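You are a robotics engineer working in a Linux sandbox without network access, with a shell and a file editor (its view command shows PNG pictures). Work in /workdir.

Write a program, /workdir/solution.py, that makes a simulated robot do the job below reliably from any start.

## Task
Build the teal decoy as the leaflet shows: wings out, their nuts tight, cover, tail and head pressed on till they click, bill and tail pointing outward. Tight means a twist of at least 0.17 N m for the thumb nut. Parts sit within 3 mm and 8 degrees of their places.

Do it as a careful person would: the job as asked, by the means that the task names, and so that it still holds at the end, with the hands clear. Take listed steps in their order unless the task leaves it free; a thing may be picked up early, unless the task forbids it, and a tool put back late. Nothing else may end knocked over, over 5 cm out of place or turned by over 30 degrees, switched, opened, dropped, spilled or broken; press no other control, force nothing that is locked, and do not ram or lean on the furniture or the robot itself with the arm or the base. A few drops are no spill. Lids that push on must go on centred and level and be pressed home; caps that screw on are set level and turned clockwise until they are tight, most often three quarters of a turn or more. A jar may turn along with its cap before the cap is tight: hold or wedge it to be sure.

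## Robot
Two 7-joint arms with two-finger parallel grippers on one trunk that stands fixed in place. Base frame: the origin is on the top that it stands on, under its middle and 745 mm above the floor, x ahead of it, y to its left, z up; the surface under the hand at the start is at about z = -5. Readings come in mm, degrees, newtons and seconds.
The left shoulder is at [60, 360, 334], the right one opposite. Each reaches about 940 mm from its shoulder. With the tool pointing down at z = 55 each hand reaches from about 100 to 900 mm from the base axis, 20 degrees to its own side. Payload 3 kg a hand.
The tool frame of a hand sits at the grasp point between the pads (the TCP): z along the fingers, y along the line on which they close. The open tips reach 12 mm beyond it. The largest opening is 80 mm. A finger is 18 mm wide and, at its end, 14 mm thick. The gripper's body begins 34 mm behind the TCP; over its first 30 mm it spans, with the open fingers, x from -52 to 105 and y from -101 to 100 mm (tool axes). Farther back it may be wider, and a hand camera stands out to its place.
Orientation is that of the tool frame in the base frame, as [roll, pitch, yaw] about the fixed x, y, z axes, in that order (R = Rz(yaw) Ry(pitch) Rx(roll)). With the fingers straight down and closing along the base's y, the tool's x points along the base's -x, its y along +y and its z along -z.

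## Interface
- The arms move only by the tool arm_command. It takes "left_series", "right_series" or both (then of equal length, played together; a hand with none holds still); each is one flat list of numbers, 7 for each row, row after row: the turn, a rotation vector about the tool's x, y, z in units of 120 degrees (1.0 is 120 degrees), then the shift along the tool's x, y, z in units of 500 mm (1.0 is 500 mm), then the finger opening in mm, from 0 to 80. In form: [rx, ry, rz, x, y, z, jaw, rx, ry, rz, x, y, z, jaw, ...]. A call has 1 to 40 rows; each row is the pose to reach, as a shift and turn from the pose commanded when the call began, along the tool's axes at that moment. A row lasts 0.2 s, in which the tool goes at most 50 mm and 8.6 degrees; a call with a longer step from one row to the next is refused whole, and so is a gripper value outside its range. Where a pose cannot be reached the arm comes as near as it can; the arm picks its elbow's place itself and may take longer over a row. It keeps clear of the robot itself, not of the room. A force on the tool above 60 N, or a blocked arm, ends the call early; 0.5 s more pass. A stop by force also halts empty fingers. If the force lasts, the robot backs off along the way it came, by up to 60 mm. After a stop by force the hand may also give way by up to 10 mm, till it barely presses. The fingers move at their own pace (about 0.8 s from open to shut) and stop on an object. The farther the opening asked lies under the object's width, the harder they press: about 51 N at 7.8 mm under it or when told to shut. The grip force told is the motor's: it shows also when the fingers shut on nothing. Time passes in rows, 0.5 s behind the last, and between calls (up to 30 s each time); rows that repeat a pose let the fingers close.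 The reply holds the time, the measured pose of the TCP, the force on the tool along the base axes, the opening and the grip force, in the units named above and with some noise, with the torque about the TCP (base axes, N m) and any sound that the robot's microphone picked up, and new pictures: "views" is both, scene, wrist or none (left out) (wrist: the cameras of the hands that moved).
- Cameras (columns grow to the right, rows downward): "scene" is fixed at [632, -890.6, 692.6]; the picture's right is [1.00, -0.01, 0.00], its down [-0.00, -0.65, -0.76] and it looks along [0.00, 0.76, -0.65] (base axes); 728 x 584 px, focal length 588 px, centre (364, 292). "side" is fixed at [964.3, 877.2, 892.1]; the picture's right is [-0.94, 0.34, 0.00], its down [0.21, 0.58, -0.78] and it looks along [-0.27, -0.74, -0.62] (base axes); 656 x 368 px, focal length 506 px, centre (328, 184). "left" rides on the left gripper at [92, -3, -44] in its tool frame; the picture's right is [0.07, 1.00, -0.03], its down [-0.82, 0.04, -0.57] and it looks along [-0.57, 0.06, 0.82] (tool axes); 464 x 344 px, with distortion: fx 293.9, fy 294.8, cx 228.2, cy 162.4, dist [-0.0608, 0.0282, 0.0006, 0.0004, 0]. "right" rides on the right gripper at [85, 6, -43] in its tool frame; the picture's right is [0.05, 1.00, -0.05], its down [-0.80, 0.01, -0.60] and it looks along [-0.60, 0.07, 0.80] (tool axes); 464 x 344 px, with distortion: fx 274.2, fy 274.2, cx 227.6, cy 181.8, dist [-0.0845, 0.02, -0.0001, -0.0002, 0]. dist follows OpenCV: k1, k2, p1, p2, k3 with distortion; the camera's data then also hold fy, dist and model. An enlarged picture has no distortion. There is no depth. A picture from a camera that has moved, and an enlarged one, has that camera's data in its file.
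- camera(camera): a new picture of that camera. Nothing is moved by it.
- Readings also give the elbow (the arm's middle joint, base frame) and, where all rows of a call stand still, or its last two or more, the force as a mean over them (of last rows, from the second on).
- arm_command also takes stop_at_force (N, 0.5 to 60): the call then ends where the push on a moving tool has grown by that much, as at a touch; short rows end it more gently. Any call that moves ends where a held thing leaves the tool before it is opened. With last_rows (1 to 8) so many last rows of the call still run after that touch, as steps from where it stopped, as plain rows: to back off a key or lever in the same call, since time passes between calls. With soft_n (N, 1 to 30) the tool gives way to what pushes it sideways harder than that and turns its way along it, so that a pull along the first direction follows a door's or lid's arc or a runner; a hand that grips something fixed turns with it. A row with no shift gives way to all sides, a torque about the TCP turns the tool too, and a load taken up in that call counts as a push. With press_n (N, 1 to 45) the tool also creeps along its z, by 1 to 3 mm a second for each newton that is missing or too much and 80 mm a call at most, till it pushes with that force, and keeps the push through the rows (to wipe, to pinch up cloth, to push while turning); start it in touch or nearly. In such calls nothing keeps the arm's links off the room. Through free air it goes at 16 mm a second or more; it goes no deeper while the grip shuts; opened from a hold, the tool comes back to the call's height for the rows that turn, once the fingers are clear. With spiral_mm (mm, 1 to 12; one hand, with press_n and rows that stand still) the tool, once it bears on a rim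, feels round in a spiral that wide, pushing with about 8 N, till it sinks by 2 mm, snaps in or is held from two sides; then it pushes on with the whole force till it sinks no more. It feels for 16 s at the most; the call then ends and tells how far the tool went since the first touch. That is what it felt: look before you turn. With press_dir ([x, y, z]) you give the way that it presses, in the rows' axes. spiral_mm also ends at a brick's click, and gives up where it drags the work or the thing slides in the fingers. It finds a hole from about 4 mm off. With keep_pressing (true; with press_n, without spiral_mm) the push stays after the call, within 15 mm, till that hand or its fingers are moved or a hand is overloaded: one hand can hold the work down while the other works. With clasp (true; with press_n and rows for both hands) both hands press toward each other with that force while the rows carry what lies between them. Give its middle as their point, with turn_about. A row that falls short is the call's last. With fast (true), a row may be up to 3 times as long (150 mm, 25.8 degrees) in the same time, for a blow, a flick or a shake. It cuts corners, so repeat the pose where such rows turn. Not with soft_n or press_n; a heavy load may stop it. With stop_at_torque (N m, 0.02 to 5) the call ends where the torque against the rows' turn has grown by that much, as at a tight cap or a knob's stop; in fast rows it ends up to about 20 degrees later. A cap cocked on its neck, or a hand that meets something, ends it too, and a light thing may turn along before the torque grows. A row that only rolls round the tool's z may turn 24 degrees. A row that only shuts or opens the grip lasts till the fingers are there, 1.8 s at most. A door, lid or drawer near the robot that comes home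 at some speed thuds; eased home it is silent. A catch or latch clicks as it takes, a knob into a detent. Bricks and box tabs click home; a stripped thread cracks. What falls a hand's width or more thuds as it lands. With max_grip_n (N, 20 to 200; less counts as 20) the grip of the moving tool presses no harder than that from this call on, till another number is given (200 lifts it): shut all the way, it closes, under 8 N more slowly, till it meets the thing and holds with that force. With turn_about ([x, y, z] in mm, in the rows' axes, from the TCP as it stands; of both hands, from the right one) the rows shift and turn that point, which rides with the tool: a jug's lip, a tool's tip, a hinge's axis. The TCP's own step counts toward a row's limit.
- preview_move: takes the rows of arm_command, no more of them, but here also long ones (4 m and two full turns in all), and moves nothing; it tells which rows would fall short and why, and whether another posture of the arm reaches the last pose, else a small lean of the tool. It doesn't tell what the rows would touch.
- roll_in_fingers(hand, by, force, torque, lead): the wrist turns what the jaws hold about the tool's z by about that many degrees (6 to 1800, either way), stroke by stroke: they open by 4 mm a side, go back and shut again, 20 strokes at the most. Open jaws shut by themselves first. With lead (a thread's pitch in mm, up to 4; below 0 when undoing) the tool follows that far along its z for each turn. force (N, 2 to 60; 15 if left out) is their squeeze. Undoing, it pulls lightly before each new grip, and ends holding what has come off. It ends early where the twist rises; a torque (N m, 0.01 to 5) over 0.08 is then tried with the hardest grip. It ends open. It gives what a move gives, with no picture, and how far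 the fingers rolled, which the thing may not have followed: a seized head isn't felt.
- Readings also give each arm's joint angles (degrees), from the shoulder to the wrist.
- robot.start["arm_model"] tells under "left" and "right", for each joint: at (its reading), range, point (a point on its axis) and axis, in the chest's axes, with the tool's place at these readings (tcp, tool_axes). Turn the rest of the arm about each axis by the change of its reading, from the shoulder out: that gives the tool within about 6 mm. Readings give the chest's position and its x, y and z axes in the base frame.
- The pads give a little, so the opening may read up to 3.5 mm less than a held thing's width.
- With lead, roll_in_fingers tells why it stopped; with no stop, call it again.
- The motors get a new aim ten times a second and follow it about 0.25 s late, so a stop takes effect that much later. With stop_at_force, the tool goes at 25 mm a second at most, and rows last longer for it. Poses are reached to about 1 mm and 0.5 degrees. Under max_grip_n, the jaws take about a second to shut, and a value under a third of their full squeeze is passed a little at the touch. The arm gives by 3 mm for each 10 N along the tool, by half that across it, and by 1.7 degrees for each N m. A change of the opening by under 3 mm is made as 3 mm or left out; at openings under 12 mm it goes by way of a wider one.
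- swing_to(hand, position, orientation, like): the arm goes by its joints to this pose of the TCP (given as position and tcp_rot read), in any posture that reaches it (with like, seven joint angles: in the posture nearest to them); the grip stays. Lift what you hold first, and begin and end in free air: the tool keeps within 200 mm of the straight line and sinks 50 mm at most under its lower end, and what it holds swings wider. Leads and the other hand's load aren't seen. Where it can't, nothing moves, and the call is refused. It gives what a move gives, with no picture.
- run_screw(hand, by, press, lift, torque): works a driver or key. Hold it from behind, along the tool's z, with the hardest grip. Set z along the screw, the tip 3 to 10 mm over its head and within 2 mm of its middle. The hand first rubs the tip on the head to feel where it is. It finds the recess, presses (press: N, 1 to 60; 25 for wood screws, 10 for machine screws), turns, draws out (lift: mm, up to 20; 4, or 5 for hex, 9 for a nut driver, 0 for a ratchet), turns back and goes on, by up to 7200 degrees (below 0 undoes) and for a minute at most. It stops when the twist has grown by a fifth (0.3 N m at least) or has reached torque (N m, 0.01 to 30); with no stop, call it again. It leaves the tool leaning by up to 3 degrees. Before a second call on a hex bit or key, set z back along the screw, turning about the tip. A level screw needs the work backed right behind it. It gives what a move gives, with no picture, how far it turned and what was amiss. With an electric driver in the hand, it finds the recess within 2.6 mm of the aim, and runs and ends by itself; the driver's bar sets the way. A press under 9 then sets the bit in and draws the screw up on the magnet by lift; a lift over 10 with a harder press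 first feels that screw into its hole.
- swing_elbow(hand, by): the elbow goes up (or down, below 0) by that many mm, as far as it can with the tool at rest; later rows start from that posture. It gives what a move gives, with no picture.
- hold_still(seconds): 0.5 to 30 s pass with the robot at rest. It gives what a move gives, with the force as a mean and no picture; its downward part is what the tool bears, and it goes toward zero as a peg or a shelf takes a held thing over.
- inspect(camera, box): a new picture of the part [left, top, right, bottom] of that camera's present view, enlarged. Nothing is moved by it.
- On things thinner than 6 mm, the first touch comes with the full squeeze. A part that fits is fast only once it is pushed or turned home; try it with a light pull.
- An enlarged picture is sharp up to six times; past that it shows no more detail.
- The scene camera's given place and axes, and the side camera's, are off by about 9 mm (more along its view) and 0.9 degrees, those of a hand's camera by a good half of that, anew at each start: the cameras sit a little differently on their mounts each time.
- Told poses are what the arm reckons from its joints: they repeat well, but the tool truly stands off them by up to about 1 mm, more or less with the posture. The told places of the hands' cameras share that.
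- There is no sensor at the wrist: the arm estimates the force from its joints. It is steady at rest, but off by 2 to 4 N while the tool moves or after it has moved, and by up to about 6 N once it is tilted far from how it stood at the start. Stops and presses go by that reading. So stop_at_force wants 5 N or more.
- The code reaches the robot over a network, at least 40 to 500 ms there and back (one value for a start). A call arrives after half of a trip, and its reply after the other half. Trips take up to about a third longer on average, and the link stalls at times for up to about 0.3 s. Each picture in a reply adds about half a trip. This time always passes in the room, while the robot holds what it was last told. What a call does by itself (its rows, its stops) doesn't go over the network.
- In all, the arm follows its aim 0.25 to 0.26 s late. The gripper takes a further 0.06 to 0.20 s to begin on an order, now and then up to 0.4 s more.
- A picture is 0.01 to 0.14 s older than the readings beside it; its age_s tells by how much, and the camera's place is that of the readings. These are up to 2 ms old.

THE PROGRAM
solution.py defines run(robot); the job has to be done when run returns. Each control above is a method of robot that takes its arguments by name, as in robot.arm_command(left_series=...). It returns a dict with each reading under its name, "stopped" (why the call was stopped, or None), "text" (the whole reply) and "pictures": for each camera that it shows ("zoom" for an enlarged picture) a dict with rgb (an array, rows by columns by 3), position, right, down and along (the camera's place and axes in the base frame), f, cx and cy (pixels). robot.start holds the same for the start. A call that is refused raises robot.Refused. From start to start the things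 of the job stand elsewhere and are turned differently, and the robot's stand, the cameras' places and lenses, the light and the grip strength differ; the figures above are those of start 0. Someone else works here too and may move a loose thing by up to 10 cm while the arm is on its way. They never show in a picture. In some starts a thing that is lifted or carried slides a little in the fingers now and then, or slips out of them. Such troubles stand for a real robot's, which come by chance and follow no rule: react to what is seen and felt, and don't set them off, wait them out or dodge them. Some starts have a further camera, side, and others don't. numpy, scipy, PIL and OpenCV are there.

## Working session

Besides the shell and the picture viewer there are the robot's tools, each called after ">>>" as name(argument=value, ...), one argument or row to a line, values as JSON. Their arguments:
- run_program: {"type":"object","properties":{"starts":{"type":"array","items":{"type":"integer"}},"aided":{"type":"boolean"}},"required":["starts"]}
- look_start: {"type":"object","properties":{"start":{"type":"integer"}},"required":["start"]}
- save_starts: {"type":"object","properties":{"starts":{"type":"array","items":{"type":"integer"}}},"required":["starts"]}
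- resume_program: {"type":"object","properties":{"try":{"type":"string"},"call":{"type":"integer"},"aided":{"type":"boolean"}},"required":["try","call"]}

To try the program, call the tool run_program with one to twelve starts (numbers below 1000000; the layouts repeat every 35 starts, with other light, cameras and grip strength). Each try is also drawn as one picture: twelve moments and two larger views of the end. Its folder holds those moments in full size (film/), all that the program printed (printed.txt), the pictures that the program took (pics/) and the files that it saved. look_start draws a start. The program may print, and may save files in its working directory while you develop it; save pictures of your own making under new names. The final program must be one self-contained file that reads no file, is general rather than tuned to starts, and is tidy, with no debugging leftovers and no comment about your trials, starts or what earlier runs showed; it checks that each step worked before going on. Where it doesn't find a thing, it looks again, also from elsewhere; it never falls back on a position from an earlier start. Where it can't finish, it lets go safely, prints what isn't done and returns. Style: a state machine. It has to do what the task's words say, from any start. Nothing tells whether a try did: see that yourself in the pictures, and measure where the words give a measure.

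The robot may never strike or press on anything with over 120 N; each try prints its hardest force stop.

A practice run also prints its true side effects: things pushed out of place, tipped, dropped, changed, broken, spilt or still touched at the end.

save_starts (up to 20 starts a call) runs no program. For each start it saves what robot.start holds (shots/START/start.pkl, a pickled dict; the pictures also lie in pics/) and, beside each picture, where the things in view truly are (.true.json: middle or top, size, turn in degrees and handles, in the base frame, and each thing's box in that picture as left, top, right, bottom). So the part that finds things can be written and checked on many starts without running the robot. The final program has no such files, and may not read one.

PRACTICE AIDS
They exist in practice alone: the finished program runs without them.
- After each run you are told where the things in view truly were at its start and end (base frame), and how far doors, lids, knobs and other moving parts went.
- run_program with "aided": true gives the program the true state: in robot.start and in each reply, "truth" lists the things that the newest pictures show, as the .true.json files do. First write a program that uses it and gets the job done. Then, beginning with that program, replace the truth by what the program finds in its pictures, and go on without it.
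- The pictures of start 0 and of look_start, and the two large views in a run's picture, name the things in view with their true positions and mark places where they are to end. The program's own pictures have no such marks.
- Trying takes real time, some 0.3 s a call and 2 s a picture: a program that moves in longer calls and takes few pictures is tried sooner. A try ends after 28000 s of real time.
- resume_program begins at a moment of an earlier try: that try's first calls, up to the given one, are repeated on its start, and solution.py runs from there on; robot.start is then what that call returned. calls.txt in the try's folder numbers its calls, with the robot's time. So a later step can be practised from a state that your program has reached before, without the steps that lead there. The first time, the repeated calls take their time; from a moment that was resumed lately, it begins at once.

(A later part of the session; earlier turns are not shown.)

```bash
cd /workdir && wc -l src/*.py && cat src/a_geom.py src/b_parts.py
```

```text
  255 src/a_geom.py
  155 src/b_parts.py
  205 src/c_vision.py
  194 src/d_arms.py
  207 src/e_bench.py
  153 src/f_find.py
  137 src/g_rig.py
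  221 src/h_job.py
 1527 total
"""Builds the teal decoy: electronics, cover, wings, thumb nuts, tail and head, in the leaflet's order.

Every part is found by fitting its shape to the edges in the hand cameras' pictures.  A state machine
takes each part through locate, pick, (turn over), align, seat and check.  Lengths are in mm, angles in
degrees unless said otherwise, and poses are 4 x 4 matrices in the base frame.
"""
import collections
import enum
import functools
import itertools

import cv2
import numpy as np
from scipy.optimize import least_squares
from scipy.spatial.distance import cdist
from scipy.spatial.transform import Rotation

HANDS = ('left', 'right')
SIDE = {'left': 1, 'right': -1}
OTHER = {'left': 'right', 'right': 'left'}
X, Y, Z = np.eye(3)


# ---------------------------------------------------------------- poses

def unit(v):
    v = np.asarray(v, float)
    return v / np.maximum(np.linalg.norm(v, axis=-1, keepdims=True), 1e-12)


def frame(position=(0, 0, 0), axes=None):
    T = np.eye(4)
    T[:3, 3] = position
    if axes is not None:
        T[:3, :3] = axes
    return T


def shift(x=0.0, y=0.0, z=0.0):
    return frame((x, y, z))


def spin(radians):
    return cv2.Rodrigues(np.asarray(radians, float))[0]


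def turn(axis, degrees):
    return frame(axes=spin(np.radians(degrees) * np.asarray(axis)))


def invert(T):
    return frame(-T[:3, :3].T @ T[:3, 3], T[:3, :3].T)


def carry(T, points):
    return np.asarray(points, float) @ T[:3, :3].T + T[:3, 3]


def rotvec(R):
    return Rotation.from_matrix(R[:3, :3]).as_rotvec()


def nudge(T, twist):
    """Shifts a pose and turns it (radians) about its own origin, both along the base axes."""
    return frame(T[:3, 3] + twist[:3], spin(twist[3:]) @ T[:3, :3])


def twist_between(A, B):
    return np.r_[B[:3, 3] - A[:3, 3], rotvec(B[:3, :3] @ A[:3, :3].T)]


def gap(A, B):
    """Distance and angle between two poses."""
    twist = twist_between(A, B)
    return np.linalg.norm(twist[:3]), np.degrees(np.linalg.norm(twist[3:]))


def heading(v):
    return np.degrees(np.arctan2(v[1], v[0]))


def lean(v):
    """Angle of a unit vector from straight up."""
    return np.degrees(np.arccos(np.clip(v[2], -1, 1)))


def wrap(degrees, period=360):
    return (degrees + period / 2) % period - period / 2


def spread(xy, z, tilt, yaw):
    """Standard deviations of a twist."""
    return np.r_[xy, xy, z, np.radians([tilt, tilt, yaw])]


# ---------------------------------------------------------------- shapes

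SOFT = 0.1   # weight of a rounded edge, whose place in a picture depends on the light
# For each tint, the mix of red, green and blue that it has more of than what lies around it.
CONTRAST = {'black': (-1, 0, 0.65), 'ink': (-1, -1, -1), 'red': (0.7, -1, 0), 'blue': (-1, 0, 0.7),
            'green': (-1, 0.7, 0), 'label': (0, 1, 0)}


class Solid:
    """A convex solid lofted through rings that run counter-clockwise, seen from the last one."""

    def __init__(self, rings, tint=None, soft_rings=(), soft_ribs=(), weight=1.0, seamless=()):
        self.rings, self.tint, self.weight = np.asarray(rings, float), tint, weight
        self.soft, self.seamless = (list(soft_rings), list(soft_ribs)), list(seamless)
        V = self.rings
        W = np.roll(V, -1, 1)
        side = unit(np.cross(W[1:] - V[:-1], V[1:] - W[:-1]))
        cap = np.broadcast_to(unit(np.cross(V, W).sum((0, 1))), V[:1].shape)
        faces = np.concatenate([-cap, side, cap])
        hoops = np.stack([V, W, faces[:-1], faces[1:]], 2)
        hoops[self.seamless, :, 1] = V[self.seamless]
        ribs = np.stack([V[:-1], V[1:], np.roll(side, 1, 1), side], 2)
        creases = [((e[:, :, 2] * e[:, :, 3]).sum(-1) < 0.8).astype(float) for e in (hoops, ribs)]
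        creases[0][self.soft[0]] = SOFT
        creases[1][:, self.soft[1]] = SOFT
        self.edges = np.concatenate([hoops.reshape(-1, 4, 3), ribs.reshape(-1, 4, 3)])
        self.creases = np.concatenate([c.ravel() for c in creases])
        self.outward = np.zeros((len(self.edges), 3))
        self.normals = np.vstack([side.reshape(-1, 3), -cap[0, :1], cap[0, :1]])
        corners = V.reshape(-1, 3)
        self.offsets = (corners @ self.normals.T).max(0)
        self.middle = (corners.min(0) + corners.max(0)) / 2
        self.radius = np.linalg.norm(corners - self.middle, axis=1).max()

    def moved(self, T):
        return Solid(carry(T, self.rings), self.tint, *self.soft, self.weight, self.seamless)

    def hides(self, points, eye, margin=-0.12):
        """Which of the points lie in or behind the solid, grown by the margin."""
        rays = unit(eye - points)
        hidden = np.zeros(len(points), bool)
        near = np.linalg.norm(np.cross(self.middle - points, rays), axis=1) < self.radius + 2 * abs(margin)
        room = self.offsets + margin - points[near] @ self.normals.T
        rate = rays[near] @ self.normals.T + 1e-12
        steps = room / rate
        hidden[near] = np.where(rate < 0, steps, 0).max(1) < np.where(rate > 0, steps, 1e9).min(1)
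        return hidden

    def skin(self, spacing):
        """Points spread over the surface."""
        V = np.concatenate([self.rings, self.rings[:, :1]], 1)
        bottom, top = (np.broadcast_to(self.rings[k].mean(0), V[:1].shape) for k in (0, -1))
        V = np.concatenate([bottom, V, top])
        for _ in range(2):
            counts = np.ceil(np.linalg.norm(np.diff(V, axis=0), axis=2).max(1) / (0.6 * spacing))
            V = np.concatenate([np.linspace(a, b, int(n) + 1) for a, b, n in zip(V, V[1:], counts)])
            V = V.transpose(1, 0, 2)
        points = V.reshape(-1, 3)
        points = points[np.argsort(-np.linalg.norm(points - self.middle, axis=1))]
        return points[np.unique(np.floor(points / spacing), axis=0, return_index=True)[1]]


class Mark:
    """A printed line or the lip of a hole, seen from the side that its normal points to."""

    def __init__(self, points, normal, closed=True, weight=1.0, tint=None):
        self.points, self.normal = np.asarray(points, float), unit(normal)
        self.closed, self.weight, self.tint = closed, weight, tint
        a, b = self.points, np.roll(self.points, -1, 0)
        n = np.broadcast_to(self.normal, a.shape)
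        self.edges = np.stack([a, b, n, n], 1)[:None if closed else -1]
        self.creases = np.ones(len(self.edges))
        outward = np.cross(b - a, n)
        self.outward = (outward * np.sign((outward * (a - a.mean(0))).sum()))[:len(self.edges)] * closed

    def moved(self, T):
        return Mark(carry(T, self.points), self.normal @ T[:3, :3].T, self.closed, self.weight, self.tint)


class Shape:
    """A thing made of solids and marks."""

    def __init__(self, pieces):
        self.pieces = pieces
        self.solids = [p for p in pieces if isinstance(p, Solid)]
        self.edges = np.concatenate([p.edges for p in pieces])
        self.creases = np.concatenate([p.creases for p in pieces])
        self.weights = np.concatenate([np.full(len(p.edges), p.weight) for p in pieces])
        self.outward = np.concatenate([p.outward for p in pieces])
        self.contrast = np.concatenate([np.tile(CONTRAST.get(p.tint, (0, 0, 0)), (len(p.edges), 1)) for p in pieces])
        self.corners = np.concatenate([s.rings.reshape(-1, 3) for s in self.solids])
        self.low, self.high = self.corners.min(0), self.corners.max(0)
        self.middle = (self.low + self.high) / 2
        self.radius = np.linalg.norm(self.corners - self.middle, axis=1).max()
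        self.skins = {}

    def moved(self, T):
        return Shape([p.moved(T) for p in self.pieces])

    def scaled(self, factor):
        return self.moved(np.diag([factor, factor, factor, 1]))

    def skin(self, spacing=4.0):
        if spacing not in self.skins:
            self.skins[spacing] = np.concatenate([s.skin(spacing) for s in self.solids])
        return self.skins[spacing]

    def hides(self, points, eye, margin=-0.12):
        return np.any([s.hides(points, eye, margin) for s in self.solids], axis=0)

    def outline(self, eye, count):
        """Samples of the edges seen from the eye: edge numbers, fractions along them, weights, ways out."""
        a, b, n0, n1 = self.edges.transpose(1, 0, 2)
        sight = unit(eye - (a + b) / 2)
        f0, f1 = (n0 * sight).sum(1), (n1 * sight).sum(1)
        weights = self.weights * np.where(f0 * f1 < 0, 1, self.creases * (np.minimum(f0, f1) > 0.12))
        lengths = np.linalg.norm(np.cross(b - a, sight), axis=1) * weights ** 0.25
        ends = np.cumsum(lengths)
        along = (np.arange(count) + 0.5) / count * ends[-1]
        index = np.searchsorted(ends, along)
        fraction = 1 - (ends[index] - along) / lengths[index]
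        seen = ~self.hides(self.on_edges(index, fraction), eye)
        outward = self.outward + (f0 * f1 < 0)[:, None] * (n0 * abs(f1)[:, None] + n1 * abs(f0)[:, None])
        return index[seen], fraction[seen], weights[index[seen]], outward[index[seen]]

    def on_edges(self, index, fraction):
        a, b = self.edges[index, 0], self.edges[index, 1]
        return a + fraction[:, None] * (b - a)


def circle(radius, z=0.0, sides=32):
    a = np.arange(sides) * 2 * np.pi / sides
    return np.c_[radius * np.cos(a), radius * np.sin(a), np.full(sides, z)]


def rectangle(x0, x1, y0, y1, z=0.0):
    return np.array([[x0, y0, z], [x1, y0, z], [x1, y1, z], [x0, y1, z]], float)


def block(x0, x1, y0, y1, z0, z1, tint=None, weight=1.0):
    return Solid([rectangle(x0, x1, y0, y1, z) for z in (z0, z1)], tint, weight=weight)


def lathe(profile, tint=None, weight=1.0, seamless=()):
    return Solid([circle(r, z) for r, z in profile], tint, weight=weight, seamless=seamless)


def ellipsoid(radii, tint=None, weight=1.0):
    rings = np.array([circle(np.cos(a), np.sin(a), 28) for a in np.radians(np.linspace(-84, 84, 15))])
    return Solid(rings * radii, tint, weight=weight)


def rounded_box(dx, dy, z0, z1, r, tint=None, flat_foot=False, weight=1.0):
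    a = np.radians(np.arange(4)[:, None] * 90 + np.linspace(0, 90, 5)).ravel()
    hubs = np.repeat([[1, 1], [-1, 1], [-1, -1], [1, -1]], 5, 0) * [dx / 2 - r, dy / 2 - r]
    arc = np.radians([0, 22.5, 45, 67.5, 88])
    foot = [(r, z0)] if flat_foot else [(r * np.cos(e), z0 + r - r * np.sin(e)) for e in arc[::-1]]
    profile = foot + [(r * np.cos(e), z1 - r + r * np.sin(e)) for e in arc]
    rings = [np.c_[hubs + w * np.c_[np.cos(a), np.sin(a)], np.full(20, z)] for w, z in profile]
    return Solid(rings, tint, [-3] if flat_foot else [2, -3], [2, 7, 12, 17], weight)


# ---------------------------------------------------------------- the kit, at its nominal size

DECK = 64.0                  # height of the body's deck; the body's frame lies on it, with x toward the tail
POST_X, POST_Y, PEG_X = -8.62, 43.3, 85.65
POCKETS = {'battery': (-43.08, -12.61, 14.28), 'motor': (-6.1, 21.53, 16.66), 'receiver': (29.45, 43.57, 12.83)}
BOARD = 12.0                 # thickness of the boards that parts may lie on


def body_shape():
    a = np.arange(48) * 2 * np.pi / 48
    oval = np.c_[np.cos(a), np.sin(a)]
    oval = np.sign(oval) * abs(oval) ** 0.8 * [135, 65.5]
    girths = (0.869, -DECK), (0.963, -52), (1, -33.6), (0.978, -15), (0.886, 0)
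    pieces = [Solid([np.c_[oval * k - [0.94, 0], np.full(48, z)] for k, z in girths], soft_rings=[-1], weight=0.1)]
    pieces += [Mark(rectangle(x0, x1, -y, y), Z, tint='black') for x0, x1, y in POCKETS.values()]
    post = [rounded_box(27.08, 23.31, 0, 7.67, 2.57, 'black', flat_foot=True),
            rounded_box(10.07, 10.07, 7.67, 19.28, 0.8, flat_foot=True, weight=0.3),
            lathe([(2.76, 19.28), (2.76, 31.2), (1.76, 32.4)], weight=0.3)]
    for side, peg in ((-1, 8.57), (1, 5.66)):
        pieces += [rounded_box(97.18, 2.82, 0, 4.43, 0.8, 'black', flat_foot=True).moved(shift(y=side * 20.24)),
                   rounded_box(2.82, 43.3, 0, 4.43, 0.8, 'black', flat_foot=True).moved(shift(side * 47.18)),
                   lathe([(peg, 0), (peg, 9.8), (peg - 1.37, 11.37)], 'black').moved(shift(side * PEG_X))]
        pieces += [piece.moved(shift(POST_X, side * POST_Y)) for piece in post]
    return Shape(pieces)


def leaflet_shape(margin=0):
    return Shape([block(-305, -8, -210 - margin, 210 + margin, 0, 1, 'label').moved(turn(Y, 60))])


def box_shape(dx, dy, height, tint):
    x, y = dx / 2, dy / 2
    label = Mark(rectangle(1.9 - x, x - 1.9, height - 22.7, height - 12.05, y + 0.22)[:, [0, 2, 1]], Y, tint='label')
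    line = Mark(rectangle(1 - y, y - 1, height - 8.85, height - 7.65, x + 0.1)[:, [2, 0, 1]], X, tint='ink')
    return Shape([rounded_box(dx, dy, 0, height, 1.5, tint)]
                 + [mark.moved(turn(Z, a)) for mark in (label, line) for a in (0, 180)])


def cover_shape():
    shell = rounded_box(103.8, 49.95, 0, 23.15, 8.62, flat_foot=True)
    return Shape([Solid(shell.rings), Mark(rectangle(-48.9, 48.9, -22, 22), -Z, weight=0.3)])


def wing_shape(side):
    blade = np.array([[-15.93, 12.42], [-25.51, 44.89], [-25.33, 77.01], [-8.22, 129.64], [12.93, 156.08],
                      [31.91, 121.6], [40.4, 82.36], [38.6, 33.72], [17.64, 11.77]])[::-side] * [1, side]
    near, far = side * 26.03, side * 80.97
    return Shape([rounded_box(26.77, 24.52, 0, 13.61, 1.41),
                  Solid([np.c_[blade, np.full(9, z)] for z in (6.75, 8.25)]),
                  Mark(rectangle(-5.33, 5.33, -5.33, 5.33, 13.61), Z, tint='ink'),
                  Mark(rectangle(-5.33, 5.33, -5.33, 5.33), -Z, tint='ink', weight=0.3),
                  Mark(rectangle(11.04, 34.85, near, far, 8.25), Z, tint='green'),
                  Mark(rectangle(11.04, 4.7, near, far, 8.25), Z, closed=False)])


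def nut_shape():
    return Shape([lathe([(12.08, 4.8), (12.08, 14.45)]), lathe([(8.21, 0), (8.21, 4.8)]),
                  Mark(circle(3.17, 14.45), Z, tint='ink'), Mark(circle(4.19), -Z)])


def tail_shape():
    half = np.array([[7.78, 11.01], [40.22, 21.06], [54.84, 11.5]])
    fan = np.vstack([half * [1, -1], [62.23, 0], half[::-1]])
    return Shape([lathe([(15.33, 0), (15.33, 15.57), (13.78, 17.32)]),
                  Solid([np.c_[fan, z + 0.311 * fan[:, 0]] for z in (8.42, 9.92)])])


def head_shape():
    pieces = [lathe([(20.12, 0), (17.64, 6)], seamless=[1]), lathe([(17.64, 6), (16.26, 14.14)], seamless=[0, 1]),
              lathe([(16.26, 14.14), (16.39, 34)]), Mark(circle(10.32), -Z, tint='ink'),
              ellipsoid([26.73, 18.18, 20.14]).moved(shift(-2.87, 0, 42.28)),
              ellipsoid([4.23, 8.03, 22.49], 'ink').moved(shift(-38.65, 0, 33.63) @ turn(Y, 76.11))]
    for side in (1, -1):
        patch = shift(5.82, side * 14.3, 45.67) @ turn(Z, -side * 8.84) @ turn(Y, 93.99)
        pieces += [ellipsoid([2.73] * 3, 'ink').moved(shift(-11.4, side * 15.59, 47.18)),
                   ellipsoid([6.34, 3.76, 12.56], 'green').moved(patch)]
    return Shape(pieces)


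class Grasp:
    """A pose of the tool in a part's frame; firm says that the part can be put in place from it."""

    def __init__(self, pose, width, cost, firm):
        self.pose, self.width, self.cost, self.firm = pose, width, cost, firm


def pinch(point, closing, width, firm=False, cost=0.0):
    """Where the pads may bite on a part and along which line; the fingers may come from any side of it."""
    closing = spin(np.radians(closing) * Z) @ X if np.isscalar(closing) else closing
    approach = -Z if abs(closing[2]) < 0.5 else Y
    return frame(point, np.c_[np.cross(closing, approach), closing, approach]), width, firm, cost


class Part:
    """One part of the kit: what it is like, where it belongs and where it is now.

    place is its origin on the body and turns are the yaws that fit there; depth is how far it sinks from
    the first touch; fastening is 'rest', 'click' or 'screw'; ups are its axes that may point up as it
    lies; twins are the turns about its middle that leave it looking much the same.
    """

    def __init__(self, name, shape, scale, place, turns, depth, fastening, pinches, colour, ups, twins=()):
        self.name, self.shape, self.depth, self.fastening = name, shape.scaled(scale), depth * scale, fastening
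        self.goals = [frame(np.multiply(place, scale)) @ turn(Z, a) for a in turns]
        self.colour, self.ups = colour, unit(ups)
        self.twins = [frame(self.shape.middle) @ T @ frame(-self.shape.middle) for T in (np.eye(4), *twins)]
        self.grasps = [grasp for T, width, firm, cost in pinches
                       for grasp in self.grasps_about(frame(T[:3, 3] * scale, T[:3, :3]), width * scale, firm, cost)]
        self.pose, self.mounted = None, False

    def grasps_about(self, bite, width, firm, cost):
        for angle in range(-180, 180, 15):
            T = bite @ turn(Y, angle) @ shift(z=-7)
            x, y, z = carry(invert(T), self.shape.skin(1.5)).T
            between = y[(abs(x) < 9.5) & (z > -6) & (z < 12.5)]
            if len(between) == 0 or abs(np.ptp(between) - width) > 5:
                continue
            T = T @ shift(y=(between.min() + between.max()) / 2)
            for pose in (T, T @ turn(Z, 180)):
                if box_distance(hand_boxes(width + 7, swept=True), carry(invert(pose), self.shape.skin())) > 0.5:
                    yield Grasp(pose, np.ptp(between), cost, firm and abs(angle) <= 30)


def kit(scale):
    """The parts in the order of the leaflet's steps."""
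    parts = []
    for name, dx, dy, height, colour in (('battery', 29.78, 27.82, 55.96, 'red'), ('motor', 26.9, 32.65, 44.2, 'grey'),
                                         ('receiver', 13.45, 24.98, 34.59, 'blue')):
        depth = height - 16.5
        pinches = [pinch((0, 0, z), axis, width, z > height - 5, cost) for z in (height - 4.5, height / 2, 9)
                   for axis, width, cost in ((Y, dy, 0), (X, dx, 0.3))] + [pinch((0, 0, height / 2), Z, height, cost=1)]
        parts.append(Part(name, box_shape(dx, dy, height, colour), scale, (np.mean(POCKETS[name][:2]), 0, -depth),
                          (0, 180), depth, 'rest', pinches, colour, [Z, X, Y],
                          [turn(X, 180), turn(Z, 90), turn(Z, 90) @ turn(X, 180)]))
    pinches = [pinch((x, 0, 10), Y, 50, abs(x) < 25, abs(x) / 30) for x in (-30, -18, 0, 18, 30)]
    parts.append(Part('cover', cover_shape(), scale, (0, 0, 0), (0, 180), 4.4, 'click', pinches, 'brown', [Z],
                      [turn(X, 180)]))
    for side, name in ((1, 'right wing'), (-1, 'left wing')):
        pinches = [pinch((0, 0, z), X, 26.8, True, cost) for z, cost in ((8, 0), (11, 0.7))]
        pinches += [pinch((0, 0, 4), X, 26.8), pinch((-10, side * 65, 7.5), Z, 1.5), pinch((25, side * 85, 7.5), Z, 1.5)]
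        parts.append(Part(name, wing_shape(side), scale, (POST_X, side * POST_Y, 7.67), (0,), 11.6, 'rest', pinches,
                          'brown', [Z, (0, 0.3, 1), (0, -0.3, 1)]))
    pinches = [pinch((0, 0, z), a, 24.2, z > 10) for a in range(0, 180, 30) for z in (11.5, 7)]
    for side, name in ((1, 'right nut'), (-1, 'left nut')):
        parts.append(Part(name, nut_shape(), scale, (POST_X, side * POST_Y, 21.28), range(0, 360, 30), 11.1, 'screw',
                          pinches, 'brass', [Z, X], [turn(X, 180)]))
    pinches = [pinch((0, 0, 9), 90 + a, 30.7, True, abs(a) / 60) for a in (-40, -20, 0, 20, 40)]
    pinches += [pinch((45, 0, 23.2), unit([-0.311, 0, 1]), 1.5, cost=1)]
    parts.append(Part('tail', tail_shape(), scale, (PEG_X, 0, 0), (0,), 11.4, 'click', pinches, 'black', [Z]))
    pinches = [pinch((-2.9, 0, 39), Y, 36.5, True)] + [pinch((0, 0, 15), a, 35) for a in range(0, 180, 15)]
    parts.append(Part('head', head_shape(), scale, (-PEG_X, 0, 0), (0,), 11.4, 'click', pinches, 'rust',
                      [Z] + [(0, y, z) for y in (1, -1) for z in (0.25, -0.07, -0.5)]))
    return parts
```

```bash
cd /workdir && cat src/c_vision.py src/d_arms.py
```

```text
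# ---------------------------------------------------------------- fitting shapes to pictures

class View:
    """An enlarged (so undistorted) picture; mount corrects the pose that its camera reports."""

    def __init__(self, picture, mount, blockers=()):
        self.rgb, self.mount, self.blockers = picture['rgb'], mount, list(blockers)
        self.told = camera_pose(picture)
        self.f, self.centre = picture['f'], np.array([picture['cx'], picture['cy']]) - 0.5
        self.size = np.array(self.rgb.shape[1::-1])
        self.smooth = cv2.GaussianBlur(self.rgb.astype(np.float32), (0, 0), 0.9)
        self.slopes = [cv2.Sobel(self.smooth, cv2.CV_32F, 1 - k, k, scale=0.125) for k in (0, 1)]

    @property
    def pose(self):
        return self.told @ self.mount

    def project(self, points):
        local = carry(invert(self.pose), points)
        return self.f * local[..., :2] / np.maximum(local[..., 2:], 1) + self.centre

    def holds(self, pixels, border=3):
        return ((pixels > border) & (pixels < self.size - 1 - border)).all(-1)

    def shows(self, points, blockers=()):
        seen = self.holds(self.project(points))
        for shape, T in self.blockers + list(blockers):
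            back = invert(T)
            seen &= ~shape.hides(carry(back, points), carry(back, self.pose[:3, 3]), 0.8)
        return seen


def camera_pose(picture):
    axes = np.array([picture['right'], picture['down'], picture['along']]).T
    return frame(picture['position'], Rotation.from_matrix(axes).as_matrix())


def read(image, pixels):
    where = np.ascontiguousarray(pixels, np.float32)
    return cv2.remap(image, where, None, cv2.INTER_LINEAR, borderMode=cv2.BORDER_REPLICATE)


class Match:
    """For samples of a shape's outline, the picture's edges that run alike within reach (mm)."""

    def __init__(self, shape, T, view, reach, blockers=(), count=260):
        self.view = view
        camera = view.pose
        index, fraction, weights, outward = shape.outline(carry(invert(T), camera[:3, 3]), count)
        points = carry(T, shape.on_edges(index, fraction))
        seen = view.shows(points, blockers)
        self.share = seen.mean() if len(seen) else 0.0
        self.index, self.fraction, self.weights = index[seen], fraction[seen], weights[seen]
        self.points = points = points[seen]
        if len(points) == 0:
            return
        self.pixels = view.project(points)
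        tangent = unit(view.project(carry(T, shape.on_edges(self.index, self.fraction + 0.01))) - self.pixels)
        self.across = across = tangent @ [[0, 1], [-1, 0]]
        local = carry(invert(camera), points)
        self.pixel = np.median(local[:, 2]) / view.f
        self.normals = np.c_[across, -(across * local[:, :2]).sum(1) / local[:, 2]] @ camera[:3, :3].T
        half = int(np.ceil(reach / self.pixel)) + 3
        steps = np.arange(-half, half + 1)
        where = self.pixels[:, None] + steps[:, None] * across[:, None]
        gx, gy = (sum(read(g, where + t * tangent[:, None]) for t in (-2, 0, 2)) / 3 for g in view.slopes)
        nx, ny = across[:, 0, None, None], across[:, 1, None, None]
        rise = gx * nx + gy * ny
        steep, stray = (rise ** 2).sum(-1), ((gy * nx - gx * ny) ** 2).sum(-1)
        inside = shape.contrast[self.index] * np.sign((outward[seen] @ T[:3, :3].T * self.normals).sum(1))[:, None]
        fitting = np.where((rise * inside[:, None]).sum(-1) > 0, 0.3, 1)
        slope = np.sqrt(steep)
        before, here, after = slope[:, :-2], slope[:, 1:-1], slope[:, 2:]
        floor = 1.6 + 0.012 * read(view.smooth, where).mean(-1)
        strength = (steep / (steep + floor ** 2) * (0.7 + 0.3 * slope / (slope + 8))
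                    * (steep / (steep + stray + 1e-6)) ** 6 * fitting * view.holds(where, 1))[:, 1:-1]
        strength = strength * ((here >= before) & (here > after))
        place = steps[1:-1] + 0.5 * (after - before) / np.maximum(2 * here - before - after, 1e-6)
        best = np.argsort(-strength, axis=1)[:, :min(6, half)]
        self.strengths = np.take_along_axis(strength, best, 1)
        self.offsets = np.clip(np.take_along_axis(place, best, 1), -half, half) * local[:, 2:] / view.f

    def slope_of(self, origin):
        """How the samples move across their edges with a twist about the origin."""
        return np.c_[self.normals, np.cross(self.points - origin, self.normals)]

    def support(self, moved=0.0, within=0.3):
        width = np.hypot(within, self.pixel) * np.where(self.weights < 0.5, 2, 1)
        miss = (self.offsets - np.reshape(moved, (-1, 1))) / width[:, None]
        return (self.strengths * np.exp(-0.5 * miss ** 2)).max(1)


def agree(matches, J, sigma, drift, reach, search):
    """The step of the unknowns that lays most samples on edges, given their spread and drift so far."""
    columns = min(m.offsets.shape[1] for m in matches)
    offsets = np.vstack([m.offsets[:, :columns] for m in matches])
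    strengths = np.vstack([m.strengths[:, :columns] for m in matches])
    weights = np.concatenate([m.weights for m in matches])
    pixel = np.concatenate([np.full(len(m.points), m.pixel) for m in matches])

    def settle(step, widths):
        for width in widths:
            width = np.hypot(width, 0.7 * pixel)
            miss = offsets - (J @ step)[:, None]
            odds = strengths ** 2 * np.exp(-0.5 * (miss / width[:, None]) ** 2)
            total = odds.sum(1)
            trust = weights * odds.max(1) / (odds.max(1) + 0.15) / (3 * width ** 2)
            goal = (odds * offsets).sum(1) / (total + 1e-9)
            step = np.linalg.solve(J.T * trust @ J + np.diag(sigma ** -2.0),
                                   J.T @ (trust * goal) - drift / sigma ** 2)
        merit = (np.sqrt(weights) * odds.max(1)).sum() - (((step + drift) / sigma) ** 2).sum()
        return merit, step

    widths = reach * np.array([0.5, 0.35, 0.25, 0.18, 0.12, 0.08, 0.08])
    results = [settle(np.zeros(len(sigma)), widths), settle(np.zeros(len(sigma)), widths[3:])]
    if search:
        scatter = np.linalg.inv(J.T @ J / len(J) / (0.3 * reach) ** 2 + np.diag(sigma ** -2.0))
        trials = np.random.default_rng(0).standard_normal((1500, len(sigma))) @ np.linalg.cholesky(scatter).T
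        grid = np.linspace(-1.5 * reach, 1.5 * reach, 49)
        table = (strengths[:, None] * np.exp(-0.5 * ((offsets[:, None] - grid[:, None]) / (0.12 * reach)) ** 2)).max(2)
        cells = np.clip(np.rint(trials @ J.T / (grid[1] - grid[0])).astype(int) + 24, 0, 48)
        merits = table[np.arange(len(J)), cells] @ np.sqrt(weights)
        results += [settle(trials[k], widths[3:]) for k in np.argsort(-merits)[:6]]
    return max(results, key=lambda r: r[0])[1]


ARM_ERROR = spread(0.35, 0.35, 0.06, 0.06)


def fit(shape, guess, views, sigma, reach=6.0, blockers=(), slack=1.0, mount_sigma=None, count=260):
    """Lays a shape on the pictures' edges; gives its pose, the share of its outline found, and its scale.

    Each picture may be off by the arm's error (times slack).  With mount_sigma the cameras' mounts are
    corrected in place and the shape's scale is found too.
    """
    centre = frame(shape.middle)
    start = guess @ centre
    T, scale, sized = start, 1.0, shape
    mounts = list({id(v.mount): v.mount for v in views}.values()) if mount_sigma is not None else []
    stations = list({tuple(np.round(v.told[:3, 3] / 4)) for v in views})
    slack = slack if len(stations) > 1 else 1e-3
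    reaches = [reach, max(reach / 2, 2.0), 2.0, 1.5] if reach > 2 else [reach, 1.5]
    for k, reach in enumerate(reaches):
        pose = T @ frame(-sized.middle)
        matches = [Match(sized, pose, v, reach + slack, blockers, count) for v in views]
        matches = [m for m in matches if len(m.points) > 8]
        if not matches:
            return guess, 0.0, 1.0
        blocks = []
        for m in matches:
            camera = m.view.pose
            of_camera = -m.slope_of(camera[:3, 3])
            of_mount = np.c_[of_camera[:, :3] @ camera[:3, :3], of_camera[:, 3:] @ camera[:3, :3]]
            station = tuple(np.round(m.view.told[:3, 3] / 4))
            blocks.append(np.hstack([m.slope_of(T[:3, 3]), (m.normals * (m.points - T[:3, 3])).sum(1)[:, None]]
                                    + [of_mount * (m.view.mount is mount) for mount in mounts]
                                    + [of_camera * (station == s) for s in stations]))
        sigmas = np.r_[sigma, 0.03 if mounts else 1e-6, np.ravel([mount_sigma] * len(mounts)),
                       np.tile(slack * ARM_ERROR, len(stations))]
        drift = np.r_[twist_between(start, T), scale - 1, np.ravel([twist_between(np.eye(4), m) for m in mounts]),
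                      np.zeros(6 * len(stations))]
        step = agree(matches, np.vstack(blocks), sigmas, drift, reach, search=reach > 2)
        T = nudge(T, step[:6])
        for j, mount in enumerate(mounts):
            mount[:] = mount @ nudge(np.eye(4), step[7 + 6 * j:13 + 6 * j])
        if mounts:
            scale *= 1 + step[6]
            sized = shape.scaled(scale)
    found = np.concatenate([m.support(J @ step) for m, J in zip(matches, blocks)])
    weights = np.sqrt(np.concatenate([m.weights for m in matches]))
    return T @ frame(-sized.middle), found @ weights / (weights.sum() + 3), scale


def fit_part(part, guess, views, blockers, count=260):
    """The best fit of a loose part, among the ways round that look alike, and its merit."""
    for sigma, reach in ((spread(4, 4, 6, 6), 8), (spread(2, 2, 3, 3), 3)):
        fits = [fit(part.shape, guess @ twin, views, sigma, reach, blockers, count=count) for twin in part.twins]
        guess, merit, _ = max(fits, key=lambda f: f[1])
    return guess, merit


def calibrate(shape, guess, views):
    """Finds the cameras' mounts (in place) from pictures of a level thing; gives its pose, merit and scale."""
    mounts = list({id(v.mount): v.mount for v in views}.values())
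    mount_sigma = spread(5, 10, 0.6, 0.6)
    keys = np.array([[60, 0, 0], [-60, 0, 0], [0, 40, 10], [0, -40, 10]])
    fits = [fit(shape, guess, [v], spread(6, 6, 0.5, 1.5), reach=14)[0] for v in views]
    fits = [fit(shape, T, [v], spread(8, 8, 0.5, 1), reach=4) for v, T in zip(views, fits)]
    seen = [(v, v.project(carry(T, keys)), merit) for v, (T, merit, _) in zip(views, fits)]
    sigma = np.r_[spread(20, 20, 0.01, 5), 0.03, np.tile(mount_sigma, len(mounts))]

    def misses(x):
        for mount, twist in zip(mounts, x[7:].reshape(-1, 6)):
            mount[:] = nudge(np.eye(4), twist)
        points = carry(nudge(guess, x[:6]), keys * (1 + x[6]))
        return np.r_[np.ravel([(v.project(points) - pixels) * 1000 / v.f * merit for v, pixels, merit in seen]),
                     x / sigma]

    x = least_squares(misses, np.zeros(len(sigma)), x_scale=sigma, loss='soft_l1').x
    misses(x)
    T, merit, scale = fit(shape.scaled(1 + x[6]), nudge(guess, x[:6]), views, spread(2, 2, 0.01, 1), reach=2,
                          mount_sigma=mount_sigma)
    return T, merit, scale * (1 + x[6])


# ---------------------------------------------------------------- the arms

class Trouble(Exception):
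    """A step did not come out as it should; remedy is the state to go on from, if a special one is needed."""

    def __init__(self, reason, remedy=None):
        super().__init__(reason)
        self.remedy = remedy


PALM = np.array([[(-24, -105, -110), (24, 105, -31)], [(-35, -105, -110), (35, 105, -82)],
                 [(-56, -25, -83), (-20, 25, -35)], [(20, -14, -98), (90, 14, -52)],
                 [(62, -30, -80), (122, 30, -26)], [(-50, -50, -260), (50, 50, -100)],
                 [(20, 20, -145), (85, 85, -95)]], float)
FINGER = np.array([[(-9, 0, -6), (9, 14, 12)], [(-10.5, 2, -14), (10.5, 20, -6)], [(-10.5, 9, -34), (10.5, 26, -14)]])
BALL = ellipsoid([1, 1, 1]).skin(0.3)
REST = np.array([0, 0, 0, 110, 0, 70, -45.0])
ROW_MM, ROW_DEGREES = 44, 7.4


def hand_boxes(opening, shut=None, swept=False):
    """Boxes in the tool frame that hold the hand as it closes from opening to shut; swept, also its way in."""
    finger = FINGER + np.outer([opening if shut is None else shut, opening], Y) / 2
    boxes = np.concatenate([PALM, finger, np.sort(finger * [1, -1, 1], axis=1)])
    boxes[:, 0, 2] -= 70 * swept
    return boxes


def box_distance(boxes, points, cap=40.0):
    """Least distance between any of the boxes and any of the points, or the cap if that is less."""
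    points = points[((points > boxes[:, 0].min(0) - cap) & (points < boxes[:, 1].max(0) + cap)).all(1)]
    beyond = np.maximum(np.maximum(boxes[:, 0] - points[:, None], points[:, None] - boxes[:, 1]), 0)
    return np.sqrt(np.einsum('ijk,ijk->ij', beyond, beyond).min(initial=cap ** 2))


@functools.lru_cache(maxsize=None)
def hand_shape(opening):
    return Shape([block(*box.T.ravel()) for box in hand_boxes(opening)])


def line(start, end, step=ROW_MM, eased=True):
    """Poses along the straight way to the end, at most a step apart."""
    distance, angle = gap(start, end)
    count = int(max(distance / step, angle / ROW_DEGREES) * (np.pi / 2 if eased else 1)) + 1
    shares = np.arange(1, count + 1) / count
    twist = twist_between(start, end)
    return [nudge(start, s * twist) for s in (np.sin(shares * np.pi / 2) ** 2 if eased else shares)]


class Arm:
    """One arm with its hand and camera.  Both arms share the latest readings."""

    def __init__(self, robot, name, readings):
        self.robot, self.name, self.readings = robot, name, readings
        model = readings['arm_model'][name]
        chest = frame(readings['chest position'], np.transpose(readings['chest axes']))
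        self.axes, self.points = unit(np.array(model['axis']) @ chest[:3, :3].T), carry(chest, model['point'])
        self.at, self.limits = np.array(model['at']), np.transpose(model['range'])
        self.tool = chest @ frame(model['tcp'], Rotation.from_matrix(np.transpose(model['tool_axes'])).as_matrix())
        self.lens = robot.camera(camera=name)['pictures'][name]
        self.camera = invert(self.pose) @ camera_pose(self.lens)
        self.mount = np.eye(4)
        self.jaw = min(self.width, 80.0)
        self.part, self.grasp = None, None

    @property
    def pose(self):
        angles = self.readings[self.name + '_tcp_rot']
        return frame(self.readings[self.name + '_position'], Rotation.from_euler('xyz', angles, degrees=True).as_matrix())

    @property
    def joints(self):
        return np.array(self.readings[self.name + '_joint angles'])

    @property
    def width(self):
        return self.readings[self.name + '_width']

    @property
    def force(self):
        return np.array(self.readings[self.name + '_ft_force'])

    @property
    def torque(self):
        return np.array(self.readings[self.name + '_wrist_torque'])

    def forward(self, joints):
        """For rows of joint angles: the tool's poses, and the joints' axes and points."""
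        T = np.tile(np.eye(4), (len(joints), 1, 1))
        axes, points = [], []
        for axis, point, angles in zip(self.axes, self.points, np.radians(joints - self.at).T):
            axes.append(T[:, :3, :3] @ axis)
            points.append(T[:, :3, :3] @ point + T[:, :3, 3])
            T[:, :3, :3] = T[:, :3, :3] @ Rotation.from_rotvec(np.outer(angles, axis)).as_matrix()
            T[:, :3, 3] = points[-1] - T[:, :3, :3] @ point
        return T @ self.tool, np.stack(axes, 1), np.stack(points, 1)

    def solve(self, poses):
        """Joint angles, elbow up, for each pose, and their strain, which is infinite out of reach."""
        poses = np.asarray(poses)
        joints = np.tile(REST, (len(poses), 1))
        low, high = self.limits
        for k in range(24):
            T, axes, points = self.forward(joints)
            miss = np.c_[(poses[:, :3, 3] - T[:, :3, 3]) / 400, poses[:, :3, 2] - T[:, :3, 2]]
            J = np.concatenate([np.cross(axes, T[:, None, :3, 3] - points) / 400, np.cross(axes, T[:, None, :3, 2])], 2)
            pull = 0.05 * 0.7 ** k * np.array([0.15, 0.01, 1, 0.01, 0.15, 0.05, 1])
            slope = (J @ miss[:, :, None])[:, :, 0] - pull * np.radians(joints - REST)
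            step = np.degrees(np.linalg.solve(J @ J.transpose(0, 2, 1) + np.diag(2 * pull), slope[:, :, None]))[:, :, 0]
            joints = np.clip(joints + step / np.maximum(abs(step).max(1, keepdims=True) / 20, 1), low, high)
        roll = np.degrees(np.arctan2(*[(poses[:, :3, 0] * T[:, :3, k]).sum(1) for k in (1, 0)]))
        middle = (low + high) / 2
        joints[:, 6] = middle[6] + wrap(joints[:, 6] + roll * np.sign(self.axes[6] @ self.tool[:3, 2]) - middle[6])
        spare = np.c_[np.minimum(joints - low, high - joints), 3 * (joints[:, 3] - 32)]
        spare[:, 3] *= 2
        reached = (np.linalg.norm(miss, axis=1) < 0.004) & (spare.min(1) > 14)
        strain = ((20 / np.maximum(spare, 1)) ** 2).sum(1) + (joints[:, 2] / 60) ** 2 + (joints[:, 4] / 120) ** 2
        return joints, np.where(reached, strain, np.inf)

    def links(self, joints):
        """Middles and radii of balls that hold the arm from the shoulder to the wrist."""
        _, (axes,), (points,) = self.forward(joints[None])
        shoulder, elbow, wrist = points[[0, 3, 5]]
        middles = np.vstack([np.linspace(shoulder, elbow, 4)[1:], np.linspace(elbow, wrist, 5)[1:4],
                             wrist + np.outer([-45, 45], axes[5])])
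        return middles, np.array([90, 100, 100, 90, 85, 95, 70, 70])

    def skin(self, pose=None, joints=None):
        """Points on the hand and the arm, as they stand or in another posture."""
        middles, radii = self.links(self.joints if joints is None else joints)
        hand = carry(self.pose if pose is None else pose, hand_shape(round(self.width)).skin(10))
        return np.vstack([hand, (middles[:, None] + radii[:, None, None] * BALL).reshape(-1, 3)])

    def call(self, control, **arguments):
        reply = getattr(self.robot, control)(**arguments)
        self.readings.update(reply)
        return reply

    def rows(self, poses):
        steps = [invert(self.pose) @ T for T in poses]
        numbers = [np.r_[np.degrees(rotvec(T)) / 120, T[:3, 3] / 500, self.jaw] for T in steps]
        return {self.name + '_series': np.ravel(numbers).tolist()}

    def follow(self, poses, **options):
        """Plays the poses as rows, in as many calls as they need; gives the last reply."""
        while True:
            count = next((k for k, T in enumerate(poses[:40]) if gap(self.pose, T)[1] > 160), 40)
            reply = self.call('arm_command', **self.rows(poses[:count]), **options)
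            poses = poses[count:]
            if reply['stopped'] or not poses:
                return reply
            poses = line(self.pose, poses[0], eased=False) + poses[1:]

    def glide(self, target):
        """A straight move through free air."""
        self.sweep(line(self.pose, target))

    def sweep(self, poses):
        reply = self.follow(poses)
        if reply['stopped']:
            raise Trouble(f'the {self.name} arm was stopped: {reply["stopped"]}')

    def feel(self, target, force=8.0, step=2.0):
        """A slow straight move that ends at a touch; gives how far it stayed short of the target."""
        way = unit(target[:3, 3] - self.pose[:3, 3])
        self.follow(line(self.pose, target, step, eased=False), stop_at_force=force)
        return (target[:3, 3] - self.pose[:3, 3]) @ way

    def grip(self, opening, **options):
        self.jaw = float(np.clip(opening, 0, 80))
        self.follow([self.pose] * 3, **options)

    def vantage(self, point, distance, bearing, slant):
        """The tool's pose for a look at the point along a bearing, slanted from straight down."""
        camera = frame(point) @ turn(Z, bearing) @ turn(Y, -slant) @ frame(axes=np.c_[Y, X, -Z]) @ shift(z=-distance)
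        return camera @ invert(self.camera)

    def box_round(self, points):
        """The part of this camera's view that holds the points."""
        local = carry(invert(self.pose @ self.camera @ self.mount), points)
        rays = np.clip(local[:, :2] / np.maximum(local[:, 2:], 5), -1, 1)
        rays *= 1 + self.lens['dist'][0] * (rays ** 2).sum(1, keepdims=True)
        pixels = rays * self.lens['f'] + [self.lens['cx'], self.lens['cy']]
        return np.array([pixels.min(0), pixels.max(0)]) / self.lens['rgb'].shape[1::-1]

    def picture(self, box=((0, 0), (1, 1))):
        """An enlarged picture; the box's corners are given as shares of the view."""
        low, high = np.clip(box, 0, 1)
        half = np.maximum(high - low, 0.15) / 2
        middle = np.clip((low + high) / 2, half, 1 - half)
        corners = np.array([middle - half, middle + half]) * (np.array(self.lens['rgb'].shape[1::-1]) - 1)
        return self.robot.inspect(camera=self.name, box=[int(v) for v in corners.ravel()])['pictures']['zoom']
```

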